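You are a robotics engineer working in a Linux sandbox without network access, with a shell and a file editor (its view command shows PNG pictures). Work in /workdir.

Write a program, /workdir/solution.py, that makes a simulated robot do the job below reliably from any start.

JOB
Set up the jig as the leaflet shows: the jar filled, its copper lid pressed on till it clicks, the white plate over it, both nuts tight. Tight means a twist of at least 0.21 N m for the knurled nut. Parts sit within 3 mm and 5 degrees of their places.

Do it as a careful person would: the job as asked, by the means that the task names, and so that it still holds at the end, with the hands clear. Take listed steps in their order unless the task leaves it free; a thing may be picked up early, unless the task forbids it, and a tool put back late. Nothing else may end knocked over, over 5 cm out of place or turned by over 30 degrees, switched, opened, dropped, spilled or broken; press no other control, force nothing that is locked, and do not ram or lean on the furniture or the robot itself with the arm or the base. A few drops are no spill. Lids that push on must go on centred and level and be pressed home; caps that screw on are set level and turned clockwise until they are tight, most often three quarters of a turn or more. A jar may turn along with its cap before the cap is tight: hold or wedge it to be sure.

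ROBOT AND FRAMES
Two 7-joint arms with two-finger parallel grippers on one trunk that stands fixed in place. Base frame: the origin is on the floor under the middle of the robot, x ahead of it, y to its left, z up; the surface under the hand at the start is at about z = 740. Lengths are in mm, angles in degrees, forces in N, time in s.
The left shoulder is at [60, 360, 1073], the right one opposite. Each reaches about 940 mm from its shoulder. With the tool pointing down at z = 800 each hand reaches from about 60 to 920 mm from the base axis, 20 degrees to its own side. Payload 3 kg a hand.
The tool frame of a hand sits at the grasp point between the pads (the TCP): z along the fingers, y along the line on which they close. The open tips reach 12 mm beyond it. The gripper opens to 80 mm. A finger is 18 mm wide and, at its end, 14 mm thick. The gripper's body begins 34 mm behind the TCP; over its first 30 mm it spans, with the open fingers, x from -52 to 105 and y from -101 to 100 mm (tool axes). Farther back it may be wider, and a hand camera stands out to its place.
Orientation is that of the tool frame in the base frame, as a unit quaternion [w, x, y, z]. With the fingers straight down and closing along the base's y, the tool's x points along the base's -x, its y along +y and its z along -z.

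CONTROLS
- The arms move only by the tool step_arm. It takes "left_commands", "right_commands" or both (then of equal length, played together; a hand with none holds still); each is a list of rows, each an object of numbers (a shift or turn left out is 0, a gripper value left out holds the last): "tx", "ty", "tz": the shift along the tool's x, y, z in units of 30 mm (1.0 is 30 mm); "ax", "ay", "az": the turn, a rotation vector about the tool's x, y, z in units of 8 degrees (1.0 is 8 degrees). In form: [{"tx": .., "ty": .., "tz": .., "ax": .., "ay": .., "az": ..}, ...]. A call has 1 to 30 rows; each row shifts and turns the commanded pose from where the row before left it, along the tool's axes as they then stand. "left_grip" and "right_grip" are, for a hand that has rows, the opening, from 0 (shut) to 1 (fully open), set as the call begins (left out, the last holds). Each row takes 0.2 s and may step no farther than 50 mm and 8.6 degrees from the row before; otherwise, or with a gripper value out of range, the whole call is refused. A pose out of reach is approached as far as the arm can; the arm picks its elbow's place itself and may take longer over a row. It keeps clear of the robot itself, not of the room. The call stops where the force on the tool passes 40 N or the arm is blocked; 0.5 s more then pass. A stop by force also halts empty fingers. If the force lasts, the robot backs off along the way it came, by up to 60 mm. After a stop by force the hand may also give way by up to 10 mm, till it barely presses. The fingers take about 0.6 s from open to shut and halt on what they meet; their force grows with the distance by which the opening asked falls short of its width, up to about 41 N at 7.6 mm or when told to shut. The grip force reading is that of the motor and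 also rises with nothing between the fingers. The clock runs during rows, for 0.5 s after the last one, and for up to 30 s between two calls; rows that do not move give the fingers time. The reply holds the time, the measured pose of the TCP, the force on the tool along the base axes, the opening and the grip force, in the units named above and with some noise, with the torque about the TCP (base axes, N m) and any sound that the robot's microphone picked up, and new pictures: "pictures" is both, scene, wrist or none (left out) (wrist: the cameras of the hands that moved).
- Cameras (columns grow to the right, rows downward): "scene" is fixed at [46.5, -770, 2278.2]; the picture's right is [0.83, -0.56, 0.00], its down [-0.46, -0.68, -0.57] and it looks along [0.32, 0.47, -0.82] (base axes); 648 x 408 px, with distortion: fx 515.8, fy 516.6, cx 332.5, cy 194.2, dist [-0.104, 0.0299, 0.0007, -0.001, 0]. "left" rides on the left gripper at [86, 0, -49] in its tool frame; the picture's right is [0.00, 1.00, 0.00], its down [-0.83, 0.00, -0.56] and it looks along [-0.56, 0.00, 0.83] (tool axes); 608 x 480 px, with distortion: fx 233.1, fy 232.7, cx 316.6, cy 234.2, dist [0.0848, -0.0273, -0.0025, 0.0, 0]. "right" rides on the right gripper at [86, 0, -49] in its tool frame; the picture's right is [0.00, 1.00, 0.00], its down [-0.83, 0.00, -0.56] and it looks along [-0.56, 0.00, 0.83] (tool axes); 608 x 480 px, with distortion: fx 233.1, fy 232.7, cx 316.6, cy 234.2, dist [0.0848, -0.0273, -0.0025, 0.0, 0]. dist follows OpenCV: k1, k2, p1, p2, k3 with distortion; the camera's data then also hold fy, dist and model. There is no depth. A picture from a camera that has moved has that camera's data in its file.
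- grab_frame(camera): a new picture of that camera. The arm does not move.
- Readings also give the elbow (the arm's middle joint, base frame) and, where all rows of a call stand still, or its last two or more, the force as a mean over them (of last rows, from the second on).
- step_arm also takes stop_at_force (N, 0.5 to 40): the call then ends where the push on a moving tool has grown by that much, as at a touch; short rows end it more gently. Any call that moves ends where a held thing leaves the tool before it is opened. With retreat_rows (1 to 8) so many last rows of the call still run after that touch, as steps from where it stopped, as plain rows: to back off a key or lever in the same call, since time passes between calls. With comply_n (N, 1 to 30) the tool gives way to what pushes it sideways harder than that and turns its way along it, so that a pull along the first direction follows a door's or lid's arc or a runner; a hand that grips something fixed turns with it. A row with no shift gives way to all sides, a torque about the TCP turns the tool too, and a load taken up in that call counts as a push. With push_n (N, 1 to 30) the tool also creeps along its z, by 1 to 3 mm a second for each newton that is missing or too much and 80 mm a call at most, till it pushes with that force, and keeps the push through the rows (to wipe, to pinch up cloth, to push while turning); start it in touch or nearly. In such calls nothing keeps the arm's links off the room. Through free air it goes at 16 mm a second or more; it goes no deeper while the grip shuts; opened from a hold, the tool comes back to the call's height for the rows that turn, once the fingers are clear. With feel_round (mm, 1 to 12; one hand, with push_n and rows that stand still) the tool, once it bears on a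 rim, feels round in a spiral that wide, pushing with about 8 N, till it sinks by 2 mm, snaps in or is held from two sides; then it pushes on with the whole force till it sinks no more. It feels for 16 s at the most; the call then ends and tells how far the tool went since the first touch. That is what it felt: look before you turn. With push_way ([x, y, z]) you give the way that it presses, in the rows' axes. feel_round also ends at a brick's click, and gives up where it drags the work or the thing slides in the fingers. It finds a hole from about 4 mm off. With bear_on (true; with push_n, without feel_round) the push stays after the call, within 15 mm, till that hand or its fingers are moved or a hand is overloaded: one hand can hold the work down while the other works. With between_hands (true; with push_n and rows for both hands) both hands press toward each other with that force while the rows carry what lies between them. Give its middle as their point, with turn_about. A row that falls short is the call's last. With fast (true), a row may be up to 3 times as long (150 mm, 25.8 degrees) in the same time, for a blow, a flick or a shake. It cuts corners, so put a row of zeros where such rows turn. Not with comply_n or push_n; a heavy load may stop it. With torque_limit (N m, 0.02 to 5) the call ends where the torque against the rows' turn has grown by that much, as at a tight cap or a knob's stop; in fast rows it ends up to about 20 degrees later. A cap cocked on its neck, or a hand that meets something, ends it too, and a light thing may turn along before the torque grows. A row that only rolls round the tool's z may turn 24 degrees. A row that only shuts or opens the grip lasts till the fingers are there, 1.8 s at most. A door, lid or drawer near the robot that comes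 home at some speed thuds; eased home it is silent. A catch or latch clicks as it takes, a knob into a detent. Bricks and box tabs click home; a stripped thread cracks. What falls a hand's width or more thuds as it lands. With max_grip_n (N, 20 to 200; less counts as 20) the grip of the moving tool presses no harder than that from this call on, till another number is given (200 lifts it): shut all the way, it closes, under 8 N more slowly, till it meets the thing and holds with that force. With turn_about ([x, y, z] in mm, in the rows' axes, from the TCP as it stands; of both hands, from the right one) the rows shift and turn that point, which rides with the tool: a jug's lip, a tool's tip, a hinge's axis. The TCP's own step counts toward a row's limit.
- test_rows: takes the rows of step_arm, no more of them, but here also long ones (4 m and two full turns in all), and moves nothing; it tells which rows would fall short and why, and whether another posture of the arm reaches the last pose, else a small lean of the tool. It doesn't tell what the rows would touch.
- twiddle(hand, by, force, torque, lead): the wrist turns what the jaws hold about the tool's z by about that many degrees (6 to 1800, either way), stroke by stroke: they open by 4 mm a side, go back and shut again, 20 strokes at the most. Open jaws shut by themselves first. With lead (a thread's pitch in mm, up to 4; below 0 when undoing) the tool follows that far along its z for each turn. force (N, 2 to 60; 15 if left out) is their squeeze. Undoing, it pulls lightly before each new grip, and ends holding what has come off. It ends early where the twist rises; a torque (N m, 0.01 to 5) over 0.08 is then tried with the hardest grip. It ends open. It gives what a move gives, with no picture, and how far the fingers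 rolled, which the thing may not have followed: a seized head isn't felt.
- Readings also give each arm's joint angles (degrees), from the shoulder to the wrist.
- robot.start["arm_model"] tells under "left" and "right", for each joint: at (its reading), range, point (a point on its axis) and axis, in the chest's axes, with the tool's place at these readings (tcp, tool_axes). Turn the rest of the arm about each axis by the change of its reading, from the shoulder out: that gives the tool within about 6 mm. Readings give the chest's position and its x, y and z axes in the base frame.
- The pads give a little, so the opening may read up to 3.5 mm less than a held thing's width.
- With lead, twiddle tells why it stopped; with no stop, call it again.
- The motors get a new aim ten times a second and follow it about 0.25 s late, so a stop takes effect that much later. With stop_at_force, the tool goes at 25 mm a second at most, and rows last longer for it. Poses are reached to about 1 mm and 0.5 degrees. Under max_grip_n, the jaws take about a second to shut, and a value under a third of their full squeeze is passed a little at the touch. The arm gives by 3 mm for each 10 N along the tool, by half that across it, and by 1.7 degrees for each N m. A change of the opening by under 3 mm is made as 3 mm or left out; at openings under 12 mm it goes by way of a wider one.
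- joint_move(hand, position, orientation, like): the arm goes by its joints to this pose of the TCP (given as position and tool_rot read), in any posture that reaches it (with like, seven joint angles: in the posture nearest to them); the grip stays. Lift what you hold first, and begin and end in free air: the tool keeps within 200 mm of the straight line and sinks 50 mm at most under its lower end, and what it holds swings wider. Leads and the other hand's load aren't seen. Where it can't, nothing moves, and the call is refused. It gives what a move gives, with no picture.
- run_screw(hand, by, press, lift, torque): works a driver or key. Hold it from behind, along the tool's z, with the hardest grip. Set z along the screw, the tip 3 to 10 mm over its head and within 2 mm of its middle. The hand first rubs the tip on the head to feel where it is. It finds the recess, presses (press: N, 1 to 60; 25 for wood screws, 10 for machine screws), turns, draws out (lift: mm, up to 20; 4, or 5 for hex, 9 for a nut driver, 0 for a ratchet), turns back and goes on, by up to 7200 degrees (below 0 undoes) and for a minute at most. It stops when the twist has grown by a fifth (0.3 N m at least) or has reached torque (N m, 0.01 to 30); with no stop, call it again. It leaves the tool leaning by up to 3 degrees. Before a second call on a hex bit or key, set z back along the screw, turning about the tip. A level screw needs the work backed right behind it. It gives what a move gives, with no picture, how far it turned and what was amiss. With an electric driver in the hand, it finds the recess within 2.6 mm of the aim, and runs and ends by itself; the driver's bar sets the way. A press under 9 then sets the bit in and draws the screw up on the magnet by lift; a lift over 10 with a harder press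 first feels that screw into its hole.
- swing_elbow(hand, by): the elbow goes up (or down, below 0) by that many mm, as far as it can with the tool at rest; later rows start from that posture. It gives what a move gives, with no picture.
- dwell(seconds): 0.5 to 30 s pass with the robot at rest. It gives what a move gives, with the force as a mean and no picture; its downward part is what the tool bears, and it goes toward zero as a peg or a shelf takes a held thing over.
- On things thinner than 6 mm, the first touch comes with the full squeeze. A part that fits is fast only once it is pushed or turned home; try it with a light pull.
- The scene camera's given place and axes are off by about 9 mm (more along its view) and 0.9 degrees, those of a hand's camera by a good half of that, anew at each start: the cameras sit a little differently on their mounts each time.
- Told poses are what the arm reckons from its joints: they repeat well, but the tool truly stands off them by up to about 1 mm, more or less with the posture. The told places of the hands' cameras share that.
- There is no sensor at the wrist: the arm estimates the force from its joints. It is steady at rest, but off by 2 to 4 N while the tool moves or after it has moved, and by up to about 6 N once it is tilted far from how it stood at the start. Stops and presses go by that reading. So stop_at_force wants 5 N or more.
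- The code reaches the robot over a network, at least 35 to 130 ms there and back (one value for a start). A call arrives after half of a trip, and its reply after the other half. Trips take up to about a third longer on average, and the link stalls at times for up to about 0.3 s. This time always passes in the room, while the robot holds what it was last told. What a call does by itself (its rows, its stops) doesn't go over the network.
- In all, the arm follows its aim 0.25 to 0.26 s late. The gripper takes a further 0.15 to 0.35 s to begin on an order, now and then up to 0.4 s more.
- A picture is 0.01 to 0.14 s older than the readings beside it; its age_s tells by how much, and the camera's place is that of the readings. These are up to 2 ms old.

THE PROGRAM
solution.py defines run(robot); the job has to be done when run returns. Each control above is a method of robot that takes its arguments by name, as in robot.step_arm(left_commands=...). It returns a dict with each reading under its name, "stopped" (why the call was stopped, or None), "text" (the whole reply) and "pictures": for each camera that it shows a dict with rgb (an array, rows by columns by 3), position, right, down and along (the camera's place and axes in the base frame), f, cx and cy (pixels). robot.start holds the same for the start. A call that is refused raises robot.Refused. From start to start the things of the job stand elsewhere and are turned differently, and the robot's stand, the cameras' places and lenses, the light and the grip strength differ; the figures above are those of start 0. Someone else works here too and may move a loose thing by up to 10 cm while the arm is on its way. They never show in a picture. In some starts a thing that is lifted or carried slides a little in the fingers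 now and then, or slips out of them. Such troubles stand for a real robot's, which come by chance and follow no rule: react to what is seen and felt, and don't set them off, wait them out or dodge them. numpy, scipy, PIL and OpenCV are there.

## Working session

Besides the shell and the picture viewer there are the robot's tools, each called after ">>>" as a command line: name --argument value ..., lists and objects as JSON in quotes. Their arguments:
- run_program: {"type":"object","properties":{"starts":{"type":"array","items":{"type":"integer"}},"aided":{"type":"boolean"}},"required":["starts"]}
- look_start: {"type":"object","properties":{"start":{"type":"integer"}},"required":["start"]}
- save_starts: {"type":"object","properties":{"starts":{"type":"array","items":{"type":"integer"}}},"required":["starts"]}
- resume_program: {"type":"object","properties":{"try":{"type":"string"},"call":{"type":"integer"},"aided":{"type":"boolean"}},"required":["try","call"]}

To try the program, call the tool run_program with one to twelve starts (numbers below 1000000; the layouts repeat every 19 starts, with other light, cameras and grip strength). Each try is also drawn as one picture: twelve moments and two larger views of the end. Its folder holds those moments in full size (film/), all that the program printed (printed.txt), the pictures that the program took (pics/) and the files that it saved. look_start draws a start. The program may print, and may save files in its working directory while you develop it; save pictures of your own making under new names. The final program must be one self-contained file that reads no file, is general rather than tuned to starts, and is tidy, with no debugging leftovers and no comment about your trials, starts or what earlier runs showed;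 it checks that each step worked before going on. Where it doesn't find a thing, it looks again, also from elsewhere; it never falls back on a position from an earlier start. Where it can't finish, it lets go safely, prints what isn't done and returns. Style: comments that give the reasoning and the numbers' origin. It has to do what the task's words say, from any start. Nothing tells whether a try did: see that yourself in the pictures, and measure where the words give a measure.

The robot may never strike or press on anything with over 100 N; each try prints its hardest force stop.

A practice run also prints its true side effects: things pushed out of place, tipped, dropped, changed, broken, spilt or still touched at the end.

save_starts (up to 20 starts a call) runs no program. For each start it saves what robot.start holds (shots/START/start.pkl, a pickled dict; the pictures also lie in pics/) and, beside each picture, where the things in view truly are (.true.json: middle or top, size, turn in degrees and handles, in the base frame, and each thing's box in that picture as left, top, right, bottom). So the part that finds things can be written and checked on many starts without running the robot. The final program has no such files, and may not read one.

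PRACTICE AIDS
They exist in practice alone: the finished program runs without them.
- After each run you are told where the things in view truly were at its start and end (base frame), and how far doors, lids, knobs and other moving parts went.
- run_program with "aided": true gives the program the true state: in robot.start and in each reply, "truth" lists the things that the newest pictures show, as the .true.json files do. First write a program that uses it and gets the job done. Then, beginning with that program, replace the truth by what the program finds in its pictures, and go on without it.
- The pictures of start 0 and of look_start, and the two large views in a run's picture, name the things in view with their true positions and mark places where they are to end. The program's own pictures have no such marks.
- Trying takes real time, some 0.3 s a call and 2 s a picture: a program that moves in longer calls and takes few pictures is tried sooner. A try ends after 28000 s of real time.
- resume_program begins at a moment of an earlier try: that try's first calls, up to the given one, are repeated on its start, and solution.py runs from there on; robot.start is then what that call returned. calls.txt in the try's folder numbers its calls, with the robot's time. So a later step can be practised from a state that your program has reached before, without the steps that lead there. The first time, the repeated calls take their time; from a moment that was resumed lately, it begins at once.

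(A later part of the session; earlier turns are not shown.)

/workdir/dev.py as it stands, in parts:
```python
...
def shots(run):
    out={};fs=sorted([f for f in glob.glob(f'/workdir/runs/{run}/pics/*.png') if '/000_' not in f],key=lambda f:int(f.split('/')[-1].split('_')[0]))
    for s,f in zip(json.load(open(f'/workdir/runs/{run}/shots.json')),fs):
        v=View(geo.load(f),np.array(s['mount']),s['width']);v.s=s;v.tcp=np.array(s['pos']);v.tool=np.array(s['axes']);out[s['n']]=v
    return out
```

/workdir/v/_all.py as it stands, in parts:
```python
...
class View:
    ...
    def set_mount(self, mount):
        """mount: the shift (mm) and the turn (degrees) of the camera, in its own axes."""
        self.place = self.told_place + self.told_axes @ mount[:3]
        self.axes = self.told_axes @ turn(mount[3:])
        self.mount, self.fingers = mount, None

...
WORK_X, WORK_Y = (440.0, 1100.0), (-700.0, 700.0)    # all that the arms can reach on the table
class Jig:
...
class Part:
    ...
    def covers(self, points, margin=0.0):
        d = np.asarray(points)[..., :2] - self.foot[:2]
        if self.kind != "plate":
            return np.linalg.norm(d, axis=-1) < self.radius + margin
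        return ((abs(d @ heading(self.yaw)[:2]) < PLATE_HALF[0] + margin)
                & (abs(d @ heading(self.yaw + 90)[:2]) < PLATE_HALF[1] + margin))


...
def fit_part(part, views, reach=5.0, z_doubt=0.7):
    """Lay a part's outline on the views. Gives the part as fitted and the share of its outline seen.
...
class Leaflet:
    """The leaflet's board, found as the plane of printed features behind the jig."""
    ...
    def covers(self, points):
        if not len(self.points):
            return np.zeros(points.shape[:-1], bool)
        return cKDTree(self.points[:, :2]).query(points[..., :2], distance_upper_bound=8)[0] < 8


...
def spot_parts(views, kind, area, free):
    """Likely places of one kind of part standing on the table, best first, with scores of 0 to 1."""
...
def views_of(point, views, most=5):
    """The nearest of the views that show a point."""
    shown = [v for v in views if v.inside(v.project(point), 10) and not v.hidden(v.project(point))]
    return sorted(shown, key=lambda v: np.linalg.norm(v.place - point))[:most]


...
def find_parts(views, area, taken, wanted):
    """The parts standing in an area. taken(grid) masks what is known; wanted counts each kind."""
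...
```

```bash
cd /workdir && cat src/p5.py; cat src/z_dev.py; cat build.sh; cat dev.py
```

```text
# ---------------------------------------------------------------------------
# The job
# ---------------------------------------------------------------------------
PITCHES = (0, 10, -10, 18, -18, 25, -25, 32, -32, -40)
# The jaws' opening while they hold each part; the pads give about a millimetre.
HELD_WIDTH = {"ring": 11.2, "jar": 1.6, "bundle": 42.0, "lid": 71.2, "spacer": 19.0,
              "plate": 57.6, "washer": 23.2, "nut": 28.8}
# Where each part's foot comes to rest: the heights of the stack, added up.
SEAT = {"ring": BASE_TOP, "jar": DISC_TOP, "bundle": DISC_TOP + JAR_FLOOR, "lid": DISC_TOP + 131,
        "spacer": SHOULDER, "plate": SHOULDER + 25, "washer": SHOULDER + 35, "nut": SHOULDER + 43}


class Retry(Exception):
    """A step went wrong in a way that a fresh look may mend."""


def grips_on(part, arm, pitches):
    """All ways in which an arm might take a part."""
    for pitch in pitches:
        # A leaning finger's corner hangs lower than its tip.
        low = max(TIP * np.cos(np.radians(pitch)) + 9.5 * abs(np.sin(np.radians(pitch))), TIP) + 0.8
        if part.kind == "plate":
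            for yaw in part.yaw + 180 * np.arange(-2, 3):
                yield Grip(arm, yaw, pitch, (0, 0, 11), 80, 68)
            continue
        for yaw in arm.yaws(7.5):
            if part.kind == "ring":         # by its wall, high enough for the inner finger to clear the disc
                for side in (1, -1):
                    yield Grip(arm, yaw, pitch, (0, side * (part.radius - RING_WALL / 2), low + 5), 28, 24)
            elif part.kind == "jar":        # too wide for the jaws: by its rim
                for side in (1, -1):
                    yield Grip(arm, yaw, pitch, (0, side * (part.radius - 1), part.height - 8), 24, 16)
            elif part.kind == "lid":        # from inside, as fingers outside would meet the jar
                yield Grip(arm, yaw, pitch, (0, 0, low + 2.5), 50, 50)
            elif part.kind == "bundle":     # by its very top, which ends 28 mm under the jar's rim
                yield Grip(arm, yaw, pitch, (0, 0, part.height), 62, 48)
            else:                           # a spacer high up, or the stud would meet the palm
                height = {"spacer": 25, "washer": low, "nut": low + 2}[part.kind]
                yield Grip(arm, yaw, pitch, (0, 0, height), 2 * part.radius + 12, 2 * part.radius + 7)


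class Job:
    def __init__(self, robot):
        self.robot = robot
        self.left, self.right = Arm(robot, "left"), Arm(robot, "right")
        self.loose, self.placed, self.fixtures = [], [], []
        self.missing = {"ring": 1, "jar": 1, "bundle": 3, "lid": 1, "spacer": 2, "plate": 1, "washer": 2, "nut": 2}
        self.jig = self.leaflet = self.label = self.working = None

    # ----- moving about --------------------------------------------------

    def park(self, arm):
        arm.rise(TRAVEL)
        arm.move([480, 430 * arm.side, 1080], 0, 0, step=45)

    def use(self, arm):
        """One arm works at a time; the other waits beside its own shoulder."""
        if self.working is not arm:
            self.park(self.left if arm is self.right else self.right)
            self.working = arm

    def travel(self, arm, position, yaw, pitch=0.0, **options):
        """Up, across and nowhere near anything."""
        self.use(arm)
        arm.rise(min(position[2], TRAVEL) if "step" not in options else position[2])
        if not arm.move(position, yaw, pitch, **options):
            raise Retry(f"the {arm.name} arm was stopped: {arm.stopped or 'out of reach'}")

    def obstacles(self, near, but=None):
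        jig = self.jig
        clouds = [block(at(jig.centre, TABLE), BASE_HALF, BASE_TOP - TABLE, jig.yaw), self.leaflet.points]
        for side in (1, -1):
            clouds += [tube(at(jig.post(side), BASE_TOP), POST_RADIUS, SHOULDER - BASE_TOP),
                       tube(at(jig.post(side), SHOULDER), STUD_RADIUS, STUD_TOP - SHOULDER)]
        clouds += [block(at(rest.foot, TABLE), (72, 32), REST_HEIGHT, rest.yaw) for rest in self.fixtures]
        cloud = np.vstack(clouds + [p.surface() for p in self.loose + self.placed if p is not but])
        # The hand widens upward: low things matter only near the fingers.
        return cloud[np.linalg.norm(cloud[:, :2] - near[:2], axis=1) < 190 + 0.7 * (cloud[:, 2] - TABLE)]

    # ----- looking -------------------------------------------------------

    def glance(self, arm, position, yaw):
        """A picture from there, or from as near as the arm reaches."""
        position = np.array(position, float)
        while arm.spare_reach(position, tool_axes(yaw)) < 12:
            position -= 5 * unit(at(position - arm.shoulder, 0))
        self.travel(arm, position, yaw, opening=80)
        return arm.look()

    def get_bearings(self):
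        """Find the jig, calibrate both cameras on it, and find the leaflet and the parts."""
        spots = [spot_jig(View(self.robot.start["pictures"][a.name])) for a in (self.left, self.right)]
        for arm, x, y in ((self.left, 600, 100), (self.right, 600, -200), (self.left, 600, 350)):
            if max(score for score, _ in spots) < 0.6:
                spots.append(spot_jig(self.glance(arm, (x, y, 1100), 0)))
        score, rough = max(spots, key=lambda s: s[0])
        if score < 0.45:
            raise Failed("the jig was not found")
        views, facing_leaflet = [], []
        for arm in (self.left, self.right):
            def tour(stops):
                return [self.glance(arm, rough.centre + (dx, dy * arm.side, z), yaw * arm.side).picture
                        for dx, dy, z, yaw in stops]

            pictures = tour(((-150, 40, 1090, 0), (-60, 0, 980, 0), (0, 0, 980, 70), (0, 60, 980, -90), (-20, 20, 980, -175)))
            arm.mount, arm.jig, share = calibrate(pictures)
            if share < 0.6:
                pictures += tour(((-30, 0, 1030, -135), (-30, 30, 1030, -45), (-30, 0, 1030, 35)))
                arm.mount, arm.jig, share = calibrate(pictures)
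            if share < 0.5:
                raise Failed(f"the {arm.name} camera could not be calibrated")
            pictures += tour(((20, 250, 1000, -175), (0, 380, 1000, -90), (10, 260, 1000, 0), (-120, 260, 1000, 0)))
            own = [View(p, arm.mount) for p in pictures]
            views += own
            facing_leaflet += own[:2] + own[-2:]
        self.jig = self.right.jig
        self.leaflet = Leaflet(facing_leaflet, self.jig)
        self.take_stock(views, (WORK_X, WORK_Y))

    def take_stock(self, views, area):
        """Forget the loose parts in an area and find them anew."""
        (x0, x1), (y0, y1) = area
        self.loose = [p for p in self.loose if not (x0 + p.radius < p.foot[0] < x1 - p.radius
                                                    and y0 + p.radius < p.foot[1] < y1 - p.radius)]

        def taken(grid):
            d = grid - self.jig.centre[:2]
            base = (abs(d @ self.jig.front[:2]) < BASE_HALF[0] + 1) & (abs(d @ self.jig.side[:2]) < BASE_HALF[1] + 1)
            return np.any([base, self.leaflet.covers(grid)] + [p.covers(grid, 1) for p in self.loose], 0)

        wanted = {k: n - sum(p.kind == k for p in self.loose) for k, n in self.missing.items()}
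        for part in find_parts(views, area, taken, wanted):
            self.loose.append(part)
            if part.kind == "jar":
                part.yaw = label_way(part, views_of(part.foot, views, 8))
            if part.kind == "plate":
                self.fixtures = [part]

    def survey(self, centre, half=190.0):
        """Look at an area from four sides and take stock of it."""
        arm = self.left if centre[1] > self.jig.centre[1] else self.right
        stops = ((-60, 0), (40, 70), (30, -90), (40, -175))
        views = [self.glance(arm, at(centre, 1000) + d * heading(yaw * arm.side), yaw * arm.side) for d, yaw in stops]
        self.take_stock(views, ((centre[0] - half, centre[0] + half), (centre[1] - half, centre[1] + half)))

    def candidates(self, kind):
        """The loose parts of a kind; if none is known, the table is searched for one."""
        places = [self.jig.centre + (dx, dy, 0) for dy in (-260, 260, 0, -500, 500) for dx in (-110, 110)]
        for place in places:
            if any(p.kind == kind for p in self.loose):
                break
            self.survey(place)
        parts = [p for p in self.loose if p.kind == kind]
        if not parts:
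            raise Failed(f"no {kind} was found")
        return parts

    # ----- taking and setting down ---------------------------------------

    def top(self, grip, kind):
        """The height of the TCP at which the part that it holds clears the studs."""
        return max(TRAVEL, STUD_TOP + 20 + grip.offset[2])

    def plan_pick(self, parts, arms, pitches, onward=None):
        """The least awkward part and grip; onward(grip) adds the cost of setting it in place."""
        best = (np.inf, None, None)
        for part, arm in itertools.product(parts, arms):
            obstacles = self.obstacles(part.foot, but=part)
            for grip in grips_on(part, arm, pitches):
                if 0.15 * abs(grip.pitch) < best[0]:      # the least that it could cost
                    cost = grip.cost(part.foot, grip.yaw, grip.opening, obstacles, self.top(grip, part.kind))
                    if cost < best[0] and onward:
                        cost += onward(grip)
                    if cost < best[0]:
                        best = (cost, part, grip)
        return best

    def plan_place(self, grip, kind, foot, yaws=None, but=None):
        """The cost and the yaw of the best way to set a held part's foot there."""
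        obstacles = self.obstacles(foot, but)
        width = max(grip.release, HELD_WIDTH[kind])
        return min((grip.cost(foot, yaw, width, obstacles, self.top(grip, kind)), yaw)
                   for yaw in (grip.arm.yaws(7.5) if yaws is None else yaws))

    def pick(self, part, grip):
        """Close in on a part, looking again at every stage as someone may have moved it, and lift it."""
        arm, kind = grip.arm, part.kind
        self.travel(arm, at(grip.tcp(part.foot), TRAVEL + 20), grip.yaw, grip.pitch, opening=80)
        views, known = [], part.foot.copy()
        for stage, gap in enumerate((None, 45.0, 0.0)):
            if stage == 1:
                arm.move(grip.tcp(part.foot) + max(gap, 25 + part.height - grip.offset[2]) * UP, grip.yaw, opening=grip.opening)
                arm.settle()
            elif stage == 2 and arm.lower(grip.tcp(part.foot)[2]) and arm.position[2] > grip.tcp(part.foot)[2] + 1.5:
                arm.rise(TRAVEL)
                self.survey(part.foot)
                raise Retry(f"the hand met something over the {part}")
            views.append(arm.look())
            fitted, share = fit_part(part, views, 5 if stage == 0 else 2)
            alone = fit_part(fitted, views[-1:], 1.5)[1]
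            self.note("look", stage, fitted.foot, round(share, 2), round(alone, 2), fit_part.dbg[0][4].round(2))
            others = [p for p in self.loose if p is not part and apart(p.foot, part.foot) < 220]
            gone = stage == 0 and any(still_there(p, views[0]) is False for p in others) and not self.doubted
            if stage < 2 and (alone < 0.7 * ENOUGH[kind][1] or apart(fitted.foot, known) > 8 or gone):
                self.doubted = gone
                arm.rise(TRAVEL)
                self.survey(known)
                raise Retry(f"things round the {part} are not where they were")
            if alone > 0.7 * ENOUGH[kind][1]:
                part.foot, part.yaw = fitted.foot, fitted.yaw if kind == "plate" else part.yaw
                if kind == "plate":
                    grip.yaw += wrap(part.yaw - grip.yaw, 180)
        self.doubted = False
        arm.settle(at(grip.tcp(part.foot), arm.aim[2]))
        width = arm.jaws(80 if kind == "lid" else 0, 20 if kind == "bundle" else 200)
        self.note("grip", width, arm.position, arm.force, arm.torque)
        arm.look()
        if not self.holds(arm, kind):
            arm.jaws(grip.opening)
            arm.rise(TRAVEL)
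            self.survey(part.foot)
            raise Retry(f"the jaws missed the {part}")
        # The jaws centre the part between them, but along them it stays where it stood.
        grip.offset[[0, 2]] = (turn([0, 0, -grip.yaw]) @ (arm.position - part.foot))[[0, 2]]
        self.loose.remove(part)
        arm.move(arm.aim + 20 * UP, step=8)
        arm.rise(self.top(grip, kind))
        arm.look()
        self.check_held(grip, kind)

    doubted = False

    def note(self, *words):
        pass

    def holds(self, arm, kind):
        return abs(arm.width - HELD_WIDTH[kind]) < {"jar": 1.1, "bundle": 5.0}.get(kind, 3.0)

    def check_held(self, grip, kind):
        if not self.holds(grip.arm, kind):
            grip.arm.look()
            raise Failed(f"the {kind} slipped: width {grip.arm.width} {grip.arm.stopped} at {grip.arm.position}")

    def bring(self, grip, kind, foot, yaw, gap):
        """Carry the held part to `gap` over a place."""
        arm = grip.arm
        tcp = grip.tcp(foot, yaw)
        try:
            self.travel(arm, at(tcp, self.top(grip, kind)), yaw, grip.pitch, step=30)
        finally:
            self.check_held(grip, kind)
        arm.move(tcp + gap * UP, step=25)
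        self.check_held(grip, kind)
        arm.settle()
        arm.look()
        return tcp

    def let_go(self, grip):
        arm = grip.arm
        arm.jaws(grip.release)
        arm.move(arm.aim + 25 * UP, step=10)
        arm.rise(TRAVEL)
        arm.look()

    def set_in(self, grip, kind, foot, yaw, gap, slack=2.0):
        """Lower the held part till it rests. If it catches on the way, feel round for the way in."""
        arm = grip.arm
        z = self.bring(grip, kind, foot, yaw, gap)[2]
        arm.lower(z - 6)
        self.note("touch", arm.position, round(arm.position[2] - z, 1), arm.force)
        if arm.position[2] > z + slack:
            arm.play(STILL * 3, push_n=8, feel_round=4, push_way=list(map(float, arm.axes.T @ -UP)))
            self.note("felt", arm.position, round(arm.position[2] - z, 1), arm.text[-200:])
            arm.anchor()
            if arm.position[2] > z + slack:
                arm.lower(z - 6)
        self.check_held(grip, kind)
        if arm.position[2] > z + slack:
            raise Failed(f"the {kind} did not go in")

    def done_with(self, kind, foot, yaw=0.0):
        self.missing[kind] -= 1
        self.placed.append(Part(kind, foot, yaw))

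    # ----- the steps -----------------------------------------------------

    def fetch(self, kind, arms, pitches, seat, yaws=None):
        """Pick a part so that it can be set at seat(arm). Gives the grip and the yaw to set it at."""
        parts, known = self.candidates(kind), {}

        def onward(grip):
            key = (grip.arm, grip.pitch, grip.offset[1], yaws and grip.yaw)
            if key not in known:
                known[key] = self.plan_place(grip, kind, seat(grip.arm), yaws and yaws(grip, parts[0]))
            return known[key]

        cost, part, grip = self.plan_pick(parts, arms, pitches, lambda g: onward(g)[0])
        if part is None:
            return None, None
        yaw = onward(grip)[1]
        self.note("plan", part, grip.arm.name, round(cost, 1), grip.yaw, grip.pitch, grip.offset, yaw)
        self.pick(part, grip)
        return grip, yaw

    def relay(self, kind, arm):
        """Move a part that an arm cannot take upright to a clear place where it can."""
        cost, part, grip = self.plan_pick(self.candidates(kind), (self.left, self.right), PITCHES)
        if part is None:
            raise Failed(f"the hand cannot get at a {kind}")
        self.note("relay", part, grip.arm.name, round(cost, 1), grip.yaw, grip.pitch)
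        best = (np.inf, None, None)
        for dx, dy in itertools.product((-150, -125, -175), range(-120, 121, 30)):
            spot = Part(kind, at(self.jig.centre + (dx, dy, 0), TABLE))
            cloud = self.obstacles(spot.foot, but=part)
            room = np.linalg.norm(cloud[:, :2] - spot.foot[:2], axis=1).min() - spot.radius
            if room > 15 and 200 / min(room, 60) + 0.002 * abs(dy) < best[0]:
                cost, yaw = self.plan_place(grip, kind, spot.foot, but=part)
                if cost < 10:
                    best = (200 / min(room, 60) + 0.002 * abs(dy), spot, yaw)
        _, spot, yaw = best
        if spot is None:
            raise Failed(f"there is no room to set a {kind} down")
        self.pick(part, grip)
        self.set_in(grip, kind, spot.foot, yaw, 12, slack=4)
        self.let_go(grip)
        self.loose.append(spot)

    def middle(self, kind):
        return lambda arm: at(arm.jig.centre, SEAT[kind] + arm.jig.rise)

    def put_ring(self):
        seat = self.middle("ring")
        grip, yaw = self.fetch("ring", (self.right, self.left), PITCHES, seat)
        self.set_in(grip, "ring", seat(grip.arm), yaw, 14)
        self.let_go(grip)
        self.done_with("ring", seat(grip.arm))

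    def put_jar(self):
        seat = self.middle("jar")

        def label_to_front(grip, jar):
            return [grip.arm.mid_yaw + wrap(grip.yaw + self.jig.yaw + 180 - jar.yaw - grip.arm.mid_yaw)]

        grip, yaw = self.fetch("jar", (self.left, self.right), PITCHES, seat, label_to_front)
        self.set_in(grip, "jar", seat(grip.arm), yaw, 26)
        self.let_go(grip)
        self.done_with("jar", seat(grip.arm))

    def put_bundle(self):
        way = self.jig.yaw + (60, -60, 180)[3 - self.missing["bundle"]]

        def seat(arm):
            return self.middle("bundle")(arm) + 27 * heading(way)

        grip, _ = self.fetch("bundle", (self.left,), PITCHES, lambda arm: seat(arm) + 45 * UP)
        for drop in range(0, 46, 3):
            cost, yaw = self.plan_place(grip, "bundle", seat(grip.arm) + drop * UP)
            if cost < np.inf:
                break
        self.note("drop", drop, yaw)
        tcp = self.bring(grip, "bundle", seat(grip.arm), yaw, 50)
        grip.arm.lower(tcp[2] + drop - 4)
        self.note("touch", round(grip.arm.position[2] - tcp[2], 1))
        self.let_go(grip)
        self.done_with("bundle", seat(grip.arm))

    def put_lid(self):
        seat = self.middle("lid")
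        grip, yaw = self.fetch("lid", (self.left, self.right), (0,), seat)
        arm = grip.arm
        self.set_in(grip, "lid", seat(arm), yaw, 22, slack=4)
        for push in (22, 30):
            arm.play(STILL * 8, push_n=push)
            self.note("push", arm.position, arm.force, arm.text[-100:])
            if "snap" in arm.text:
                break
        arm.anchor()
        self.let_go(grip)
        self.done_with("lid", seat(arm))

    def put_on_stud(self, kind, arm):
        def seat(arm):
            return at(arm.jig.post(arm.side), SEAT[kind] + arm.jig.rise + (8 if kind == "nut" else 0))

        grip, yaw = self.fetch(kind, (arm,), (0,), seat)
        if grip is None:
            self.relay(kind, arm)
            grip, yaw = self.fetch(kind, (arm,), (0,), seat)
        self.set_in(grip, kind, seat(arm), yaw, STUD_TOP + 8 - seat(arm)[2])
        if kind == "nut":
            self.tighten(arm)
        self.let_go(grip)
        self.done_with(kind, at(seat(arm), SEAT[kind]))

    def tighten(self, arm):
        for _ in range(8):
            arm.read(self.robot.twiddle(hand=arm.name, by=1800, force=20, torque=0.3, lead=1.25))
            arm.anchor()
            self.note("twiddle", arm.position, arm.yaw, arm.width, arm.stopped, arm.text[-230:])
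            if arm.stopped:
                break

    def put_plate(self):
        seat = self.middle("plate")

        def along_jig(grip, plate):
            return [self.jig.yaw + 90, self.jig.yaw - 90]

        grip, yaw = self.fetch("plate", (self.right, self.left), (0,), seat, along_jig)
        self.set_in(grip, "plate", seat(grip.arm), yaw, STUD_TOP + 8 - SEAT["plate"])
        self.let_go(grip)
        self.done_with("plate", seat(grip.arm), yaw)

    def steps(self):
        steps = [("finding the jig and the parts", self.get_bearings), ("the ring", self.put_ring), ("the jar", self.put_jar)]
        steps += [(f"bundle {n}", self.put_bundle) for n in (1, 2, 3)] + [("the lid", self.put_lid)]
        for kind in ("spacer", "washer", "nut"):
            steps += [(f"the {arm.name} {kind}", lambda k=kind, a=arm: self.put_on_stud(k, a)) for arm in (self.right, self.left)]
            if kind == "spacer":
                steps.append(("the plate", self.put_plate))
        return steps

    def run(self):
        for name, step in self.steps():
            self.note("==", name)
            for _ in range(6):
                try:
                    step()
                    break
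                except Retry as trouble:
                    print(f"{name}: {trouble}; trying again")
        self.park(self.working)


def run(robot):
    Job(robot).run()


# ======== development only ========
import traceback, json, sys
np.set_printoptions(suppress=True, precision=1, linewidth=200)
_LOG = []
class _Spy:
    def __init__(s, robot): s._r, s.n, s.start, s.Refused, s.t = robot, 0, robot.start, robot.Refused, 0
    def __getattr__(s, name):
        def call(**kw):
            rep = getattr(s._r, name)(**kw); s.n += 1; s.t = rep.get("time_s", s.t)
            keys = ('time_s', 'left_', 'right_', 'chest', 'left joints', 'right joints')
            extra = [l for l in rep.get("text", "").split("\n") if not l.startswith(keys)]
            if name == "grab_frame":
                arm = getattr(s.job, kw["camera"])
                s.shots.append(dict(n=s.n, hand=arm.name, mount=list(arm.mount), width=arm.width, pos=list(arm.position), axes=arm.axes.tolist(), truth=[(t["name"], t["centre"], t["yaw"], t["tilt"]) for t in rep.get("truth", [])]))
                for t in rep.get("truth", []):
                    if np.linalg.norm(np.array(t["centre"]) - arm.position) < 125 and t["centre"][2] > t["size"][2] / 2 + 746 and "plate" not in t["name"] or "hold" in t["name"] and t["centre"][2] > 770 and np.linalg.norm(np.array(t["centre"]) - arm.position) < 30:
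                        _LOG.append(f"      {s.n} true {t['name'].split()[-1]} in tool {(np.array(t['centre']) - arm.position) @ arm.axes} tilt {t['tilt']} w {arm.width}")
            elif extra and name == "step_arm":
                extra = [l.replace("the force on the tool changed by as much as was asked", "touch").split("; the commanded")[0] for l in extra if not l.startswith("stops so far")]
                if not extra: return rep
                _LOG.append(f"      {s.n} {extra}"[:260])
            return rep
        return call
def _note(self, *words):
    _LOG.append(f"{self.robot.n} " + " ".join(str(w).replace("\n", "|") for w in words))
Job.note = _note
def run(robot):
    spy = _Spy(robot); spy.shots = []
    job = spy.job = Job(spy)
    import builtins
    def say(*a): _LOG.append(f"{spy.n} PRINT " + " ".join(map(str, a))); builtins.print(spy.n, *a)
    globals()["print"] = say
    try:
        job.run()
    except Exception:
        _LOG.append(traceback.format_exc()); builtins.print(spy.n, traceback.format_exc()[-120:])
    open("log.txt", "w").write("\n".join(_LOG)); json.dump(spy.shots, open("shots.json", "w"))
cd /workdir; if [ "$1" = final ]; then cat src/p*.py > solution.py; else cat src/p*.py src/z_dev.py > solution.py; fi; python -c "import solution"
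import glob,json,sys,pickle,time
src=''.join(open(f).read() for f in sorted(glob.glob('/workdir/src/p*.py')))
open('/workdir/v/_all.py','w').write(src)
exec(compile(src,'/workdir/v/_all.py','exec'))
import geo
np.set_printoptions(suppress=True,linewidth=200,precision=2)
def pics(run,h): return [geo.load(f) for f in sorted(glob.glob(f'/workdir/runs/{run}/pics/*_{h}.png')) if '/000_' not in f]
def truth_of(s):
    out={}
    for c in('scene','left','right'):
        for t in json.load(open(f'/workdir/shots/{s%19}/pics/000_{c}.true.json'))['things']: out[t['name'],tuple(t['centre'])]=t
    return list(out.values())
def draw(v,curves,z=1,box=None,gain=1.3,img=None):
    im=np.clip((v.rgb if img is None else img)*gain,0,255).astype(np.uint8)
    if box is None: box=(0,0,im.shape[1],im.shape[0])
    x0,y0,x1,y1=[int(a) for a in box]
    im=cv2.warpAffine(im,np.array([[z,0,-x0*z],[0,z,-y0*z]],float),((x1-x0)*z,(y1-y0)*z),flags=cv2.INTER_CUBIC)
    for P in curves:
        for u in (v.project(P) if P.shape[1]==3 else P):
            if np.all(np.abs(u)<1e4): cv2.circle(im,(int(round((u[0]-x0)*z)),int(round((u[1]-y0)*z))),1 if z>1 else 0,(255,0,0) if P.shape[1]==3 else (0,255,0),-1)
    return im[::-1,::-1].copy()
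def sheet(ims,cols,f='/workdir/v/a.png',scale=1):
    h=max(i.shape[0] for i in ims);w=max(i.shape[1] for i in ims);M=np.zeros((-(-len(ims)//cols)*h,cols*w,3),np.uint8)
    for k,i in enumerate(ims): M[k//cols*h:k//cols*h+i.shape[0],k%cols*w:k%cols*w+i.shape[1]]=i if i.ndim==3 else i[...,None]
    if scale!=1: M=cv2.resize(M,None,fx=scale,fy=scale,interpolation=cv2.INTER_AREA)
    geo.save(f,M)
def shots(run):
    out={};fs=sorted([f for f in glob.glob(f'/workdir/runs/{run}/pics/*.png') if '/000_' not in f],key=lambda f:int(f.split('/')[-1].split('_')[0]))
    for s,f in zip(json.load(open(f'/workdir/runs/{run}/shots.json')),fs):
        v=View(geo.load(f),np.array(s['mount']),s['width']);v.s=s;v.tcp=np.array(s['pos']);v.tool=np.array(s['axes']);out[s['n']]=v
    return out
```

```bash
cd /workdir; ls runs | tail -5; ls runs/014_start4; cat runs/014_start4/log.txt | head -60; cat t4.py
```

```text
012_start9
013_start0
013_start4
014_start0
014_start4
calls.txt
film
film.png
log.txt
pics
printed.txt
shots.json
solution.py
0 == finding the jig and the parts
38 == the ring
38 plan ring at (828, -140) right 6.5 82.5 18 [ 0.  61.4 20.1] 45.0
40 look 0 [ 827.9 -140.2  739.5] 0.93 0.93 -0.43
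45 look 1 [ 828.1 -140.   739.5] 0.85 0.79 -0.47
47 look 2 [ 828.2 -139.9  739.5] 0.83 0.79 -0.28
51 grip 10.9 [ 767.2 -133.3  760.3] [ 1.9 -2.5  2.6] [-0.   0.2 -0.1]
      55 true ring in tool [  1.5 -61.8  10.9] tilt 0 w 10.5
      61 true ring in tool [  1.3 -61.8  14. ] tilt 3 w 10.5
      62 ["stopped in row 4 (right hand): the force on the tool changed by as much as was asked; the commanded pose now lies on the row's line, as far along as the tool got"]
62 touch [694.6  93.2 778.7] 7.4 [ 0.8 -1.2 -0.1] stopped in row 4 (right hand): the force on the tool changed by as much as was asked; the commanded pose now lies on the row's line, as far along as the tool got
      63 ['the right tool went since the first touch: [0.0, 0.1, -1.0]']
63 felt [695.1  92.6 772.8] 1.5 l's z of: [150.0, -230.0]|the right tool went since the first touch: [0.0, 0.1, -1.0]|chest position: [-0.1, -0.4, 1073.1]|chest axes: [[1.0, 0.0, 0.0002], [0.0, 1.0, 0.0003], [-0.0002, -0.0003, 1.0]]
67 == the jar
Traceback (most recent call last):
  File "solution.py", line 1306, in run
    job.run()
    ~~~~~~~^^
  File "solution.py", line 1264, in run
    step()
    ~~~~^^
  File "solution.py", line 1180, in put_jar
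    grip, yaw = self.fetch("jar", (self.left, self.right), PITCHES, seat, label_to_front)
                ~~~~~~~~~~^^^^^^^^^^^^^^^^^^^^^^^^^^^^^^^^^^^^^^^^^^^^^^^^^^^^^^^^^^^^^^^
  File "solution.py", line 1125, in fetch
    parts, known = self.candidates(kind), {}
                   ~~~~~~~~~~~~~~~^^^^^^
  File "solution.py", line 991, in candidates
    raise Failed(f"no {kind} was found")
<run_path>.Failed: no jar was found
from dev import *
C=pickle.load(open('v/cal.pkl','rb'))
for s in map(int,sys.argv[1:]):
    T=truth_of(s);t0=time.time()
    V=[View(p,C[s,h][0]) for h in('left','right') for p in pics(f'012_start{s}',h)]
    J=Jig(*C[s,'right'][1]);L=Leaflet([V[i] for i in (0,1,7,8,9,10,16,17)],J)
    taken=lambda g:((abs(g[...,0]-740)<80)&(abs(g[...,1]-50)<127))|L.covers(g)
    P=find_parts(V,(WORK_X,WORK_Y),taken,dict(ring=1,jar=1,lid=1,plate=1,bundle=3,nut=2,spacer=2,washer=2))
    o=[]
    for p in P:
        t=min([t for t in T if p.kind in t['name'].split()[-1]],key=lambda t:apart(t['centre'],p.foot));o.append(f"{p.kind[:2]}{apart(t['centre'],p.foot):.1f}")
        o[-1]+='/%d'%sum(still_there(p,v)==False for v in V)
        if p.kind=='jar':
            a=label_way(p,views_of(p.foot,V,8));o.append(f"[{wrap(a-t['yaw']-270):.0f} w{2*(label_way.dbg>.25).sum()} {label_way.dbg.max():.2f}]")
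        if p.kind=='plate':o.append(f"[{wrap(p.yaw-t['yaw'],180):.1f}]")
    print(s,len(P),*o,round(time.time()-t0))
```

View /workdir/start0/pics/000_scene.png

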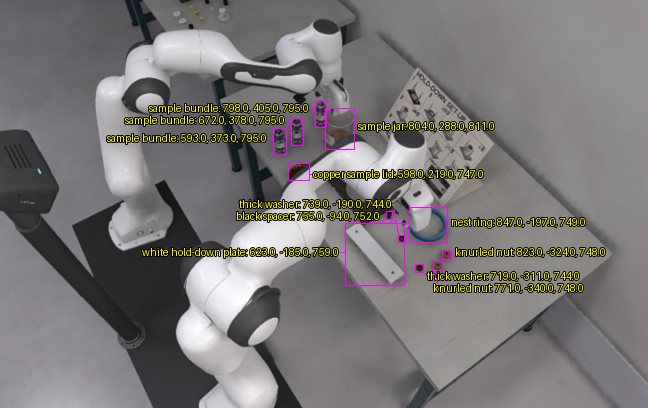

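View /workdir/start0/pics/000_left.png

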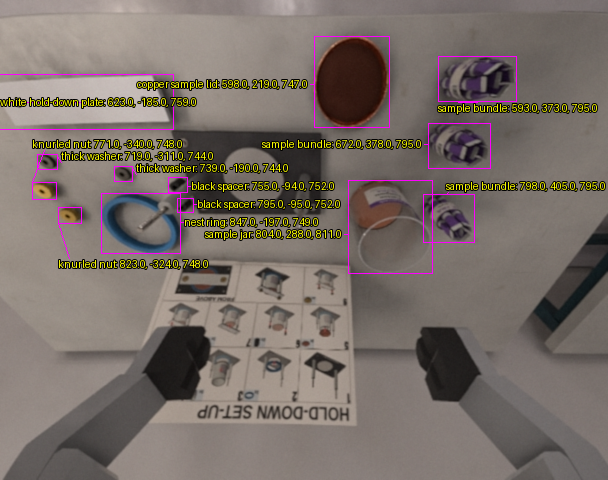

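```bash
cd /workdir && cat > t7.py <<'EOF'
from dev import *
S=shots('014_start4')
V=[v for n,v in S.items() if n<=38]
print(len(V),[n for n in S])
J=Jig(740,50,0);L=Leaflet([V[i] for i in (0,1,7,8,9,10,16,17)],J)
print(L.dbg)
for v in V: print(v.s['n'],v.s['hand'],v.mount,v.opening)
EOF
python t7.py
```

```text
18 [3, 5, 7, 9, 11, 13, 15, 17, 19, 22, 24, 26, 28, 30, 32, 34, 36, 38, 40, 45, 47, 52, 55, 61, 67, 69, 71, 73, 75, 77, 79, 81, 83, 86, 88, 90, 92, 94, 96, 98, 100, 103, 105, 107, 109, 111, 113, 115, 117, 119, 121, 123, 125, 127, 129, 131, 133, 136, 138, 140, 142, 144, 146, 148, 150]
(662, 303, array([923.85, 165.38, 740.  ]), array([ 975.07, -273.35,  740.  ]), np.float64(30.11733752548879))
3 left [0. 0. 0. 0. 0. 0.] 80.0
5 left [0. 0. 0. 0. 0. 0.] 80.0
7 left [0. 0. 0. 0. 0. 0.] 80.0
9 left [0. 0. 0. 0. 0. 0.] 80.0
11 left [0. 0. 0. 0. 0. 0.] 80.0
13 left [-0.13 -3.49  0.18 -0.12  0.31  0.33] 80.0
15 left [-0.13 -3.49  0.18 -0.12  0.31  0.33] 80.0
17 left [-0.13 -3.49  0.18 -0.12  0.31  0.33] 80.0
19 left [-0.13 -3.49  0.18 -0.12  0.31  0.33] 80.0
22 right [0. 0. 0. 0. 0. 0.] 80.0
24 right [0. 0. 0. 0. 0. 0.] 80.0
26 right [0. 0. 0. 0. 0. 0.] 80.0
28 right [0. 0. 0. 0. 0. 0.] 80.0
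30 right [0. 0. 0. 0. 0. 0.] 80.0
32 right [-0.34  2.89  1.66  0.58  0.84  0.05] 80.0
34 right [-0.34  2.89  1.66  0.58  0.84  0.05] 80.0
36 right [-0.34  2.89  1.66  0.58  0.84  0.05] 80.0
38 right [-0.34  2.89  1.66  0.58  0.84  0.05] 80.0
```

```bash
cd /workdir && cat >> t7.py <<'EOF'
for v in V: v.set_mount(S[19].mount if v.s['hand']=='left' else S[38].mount)
L=Leaflet([V[i] for i in (0,1,7,8,9,10,16,17)],J)
print(L.dbg)
taken=lambda g:((abs(g[...,0]-740)<80)&(abs(g[...,1]-50)<127))|L.covers(g)
P=find_parts(V,(WORK_X,WORK_Y),taken,dict(ring=1,jar=1,lid=1,plate=1,bundle=3,nut=2,spacer=2,washer=2))
print(*P,sep='\n')
for kind in ('jar','lid'):
  for sc,g in spot_parts(V,kind,(WORK_X,WORK_Y),lambda g:~taken(g)):
    near=views_of(g.foot,V);p,sh=fit_part(g,near,7);print(kind,round(sc,2),g,p,round(sh,2))
EOF
python t7.py | tail -25; cat runs/014_start4/printed.txt | head -20
```

```text
22 right [0. 0. 0. 0. 0. 0.] 80.0
24 right [0. 0. 0. 0. 0. 0.] 80.0
26 right [0. 0. 0. 0. 0. 0.] 80.0
28 right [0. 0. 0. 0. 0. 0.] 80.0
30 right [0. 0. 0. 0. 0. 0.] 80.0
32 right [-0.34  2.89  1.66  0.58  0.84  0.05] 80.0
34 right [-0.34  2.89  1.66  0.58  0.84  0.05] 80.0
36 right [-0.34  2.89  1.66  0.58  0.84  0.05] 80.0
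38 right [-0.34  2.89  1.66  0.58  0.84  0.05] 80.0
(911, 911, array([ 925.88, -306.33,  740.  ]), array([735.47, 442.79, 740.  ]), np.float64(49.60738780614726))
ring at (828, -140)
lid at (647, 329)
plate at (602, -187)
bundle at (707, 469)
bundle at (630, 462)
nut at (803, -272)
nut at (880, -287)
washer at (686, -258)
washer at (735, -266)
spacer at (668, -158)
spacer at (651, -24)
jar 0.89 jar at (646, 332) jar at (648, 330) 0.17
jar 0.36 jar at (772, 268) jar at (772, 269) 0.12
lid 0.92 lid at (646, 330) lid at (647, 329) 0.58
lid 0.37 lid at (772, 268) lid at (775, 269) 0.08
150 ile "solution.py", line 991, in candidates
    raise Failed(f"no {kind} was found")
<run_path>.Failed: no jar was found
```

```bash
cd /workdir && cut -c1-170 runs/014_start0/log.txt | sed -n 1,95p
```

```text
0 == finding the jig and the parts
38 == the ring
38 plan ring at (848, -197) right 6.3 67.5 18 [ 0.  61.4 20.1] 45.0
40 look 0 [ 847.5 -197.2  740.1] 0.95 0.95 -0.72
45 look 1 [ 847.6 -197.3  740.3] 0.87 0.81 -0.85
47 look 2 [ 847.6 -197.4  740.4] 0.8 0.82 -0.78
52 grip 11.2 [ 790.6 -173.3  760. ] [ 0.8 -0.9 -0.8] [0.1 0.1 0.3]
      56 true ring in tool [  1.2 -60.9  11.5] tilt 0 w 10.8
      62 true ring in tool [  1.8 -60.7  11.4] tilt 0 w 11.2
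      63 ["stopped in row 6 (right hand): the force on the tool changed by as much as was asked; the commanded pose now lies on the row's line, as far along as the tool g
63 touch [698.2  93.7 774.6] 3.3 [-0.1  0.4 -0.6] stopped in row 6 (right hand): the force on the tool changed by as much as was asked; the commanded pose now lies on the
      64 ['the right tool went since the first touch: [-2.8, -1.4, -2.4]', 'stopped in row 3 (right hand): it sank and bears again, or is held from two sides; the command
64 felt [695.3  92.3 771.5] 0.2 .2]|chest axes: [[1.0, 0.0001, 0.0], [-0.0001, 1.0, 0.0], [0.0, 0.0, 1.0]]|stopped in row 3 (right hand): it sank and bears again, or is h
68 == the jar
68 plan jar at (803, 290) left 0.2 -60.0 0 [  0.  -53.5 134. ] -58.24501546735351
71 look 0 [803.3 288.9 741.7] 0.63 0.64 -0.19
76 look 1 [803.1 288.9 741.8] 0.57 0.53 -0.12
78 look 2 [803.1 289.  741.7] 0.54 0.43 -0.17
83 grip 1.6 [756.1 262.9 875.3] [-2.  -0.1  1.2] [ 0.2 -0.5  0.1]
      87 true jar in tool [-0.  53.  64.1] tilt 1 w 1.6
      93 true jar in tool [-0.7 52.7 64.9] tilt 1 w 1.6
      94 ["stopped in row 9 (left hand): the force on the tool changed by as much as was asked; the commanded pose now lies on the row's line, as far along as the tool go
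94 touch [694.2  23.4 891.2] 1.3 [-3.5  0.   1.2] stopped in row 9 (left hand): the force on the tool changed by as much as was asked; the commanded pose now lies on the 
98 == bundle 1
98 plan bundle at (798, 406) left 0.2 -15.0 0 [  0.   0. 110.] -30.0
100 look 0 [797.9 406.2 740.3] 0.56 0.56 0.42
104 look 1 [797.6 406.  740.3] 0.54 0.46 0.09
106 look 2 [797.6 405.9 740.1] 0.51 0.46 0.04
111 grip 43.2 [797.9 405.7 850.4] [-1.5  0.9 -1.1] [ 0.  -0.3 -0. ]
      115 true bundle in tool [-1.   0.3 55.3] tilt 1 w 43.2
115 drop 42 -37.5
      121 true jar in tool [ -1.4 -26.5  92.9] tilt 0 w 43.2
      121 true bundle in tool [-0.7 -0.6 54.9] tilt 0 w 43.2
122 touch 39.641398202960545 None
126 == bundle 2
126 plan bundle at (592, 375) left 2.2 -15.0 0 [  0.   0. 110.] -52.5
128 look 0 [592.2 374.5 740.2] 0.56 0.56 0.37
132 look 1 [592.1 374.5 740.1] 0.52 0.47 0.08
134 look 2 [592.1 374.4 740.1] 0.53 0.49 0.09
139 grip 43.2 [592.4 374.2 850.6] [-2.2  0.2 -0.4] [ 0.1 -0.3 -0.1]
      143 true bundle in tool [-0.1  0.1 55.7] tilt 1 w 43.2
143 drop 42 -52.5
      149 true jar in tool [27.9  3.7 94.1] tilt 0 w 43.2
      149 true bundle in tool [-0.4 -0.4 55. ] tilt 0 w 43.2
      149 true bundle in tool [ 35.1  31.9 106.1] tilt 0 w 43.2
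150 touch 39.52061022595376 None
154 == bundle 3
154 plan bundle at (672, 379) left 0.1 -15.0 0 [  0.   0. 110.] -45.0
156 look 0 [671.5 379.9 740.1] 0.63 0.63 0.33
161 look 1 [671.4 379.7 740.1] 0.57 0.47 0.12
163 look 2 [671.5 379.7 740. ] 0.54 0.46 -0.05
166 grip 42.4 [671.2 379.4 849.7] [-1.8  1.7  1.1] [-0.1 -0.2  0.1]
      170 true bundle in tool [-1.8 -0.2 54.8] tilt 0 w 42.4
170 drop 42 -52.5
      172 ['stops so far: 1, the hardest at 40 N', 'stopped in row 6 (left hand): the force on the tool passed its limit at 40 N (the readings are from after the stop); t
      173 ['stops so far: 1, the hardest at 40 N']
      174 ['stops so far: 1, the hardest at 40 N']
      175 ['stops so far: 1, the hardest at 40 N']
      176 true jar in tool [-15.4  18.1 117.9] tilt 0 w 42.4
      176 true bundle in tool [-1.  -0.1 23.7] tilt 16 w 42.4
      177 ['stops so far: 1, the hardest at 40 N', "stopped in row 3 (left hand): the force on the tool changed by as much as was asked; the commanded pose now lies on th
177 touch 74.76952488901873 stopped in row 3 (left hand): the force on the tool changed by as much as was asked; the commanded pose now lies on the row's line, as far alo
      178 ['stops so far: 1, the hardest at 40 N']
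      179 ['stops so far: 1, the hardest at 40 N']
      180 ['stops so far: 1, the hardest at 40 N']
      181 true bundle in tool [14.9 14.9 60.8] tilt 51 w 48.0
181 == the lid
181 plan lid at (598, 220) left 4.6 -22.5 0 [ 0.   0.  15.3] -37.5
      182 ['stops so far: 1, the hardest at 40 N']
183 look 0 [599.  220.6 738.7] 0.63 0.63 -0.34
      184 ['stops so far: 1, the hardest at 40 N']
      185 ['stops so far: 1, the hardest at 40 N']
      186 ['stops so far: 1, the hardest at 40 N']
      187 ['stops so far: 1, the hardest at 40 N']
188 look 1 [599.1 221.  739. ] 0.54 0.61 0.09
      189 ['stops so far: 1, the hardest at 40 N']
190 look 2 [599.6 220.9 739.9] 0.55 0.56 -0.01
      191 ['stops so far: 1, the hardest at 40 N']
      192 ['stops so far: 1, the hardest at 40 N']
      193 ['stops so far: 1, the hardest at 40 N']
      194 ['stops so far: 1, the hardest at 40 N']
      195 ['stops so far: 1, the hardest at 40 N']
195 grip 71.2 [600.1 220.9 754.3] [-2.   1.9  2.7] [-0.1 -0.3 -0. ]
      197 ['stops so far: 1, the hardest at 40 N']
      198 ['stops so far: 1, the hardest at 40 N']
      199 true lid in tool [0.2 0.2 7.4] tilt 0 w 71.2
      200 ['stops so far: 1, the hardest at 40 N']
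      201 ['heard: thud', 'stops so far: 2, the hardest at 57 N', 'stopped in row 2 (left hand): the force on the tool passed its limit at 57 N (the readings are from aft
      202 ['stops so far: 2, the hardest at 57 N']
      203 ['stops so far: 2, the hardest at 57 N']
      204 ['stops so far: 2, the hardest at 57 N']
      205 true lid in tool [ 0.3 -0.2  9.4] tilt 20 w 70.4
      206 ['stops so far: 2, the hardest at 57 N']
206 touch [743.1  41.5 897.6] -4.2 [-2.6 -0.1  1.4] None
      207 ['stops so far: 2, the hardest at 57 N']
```

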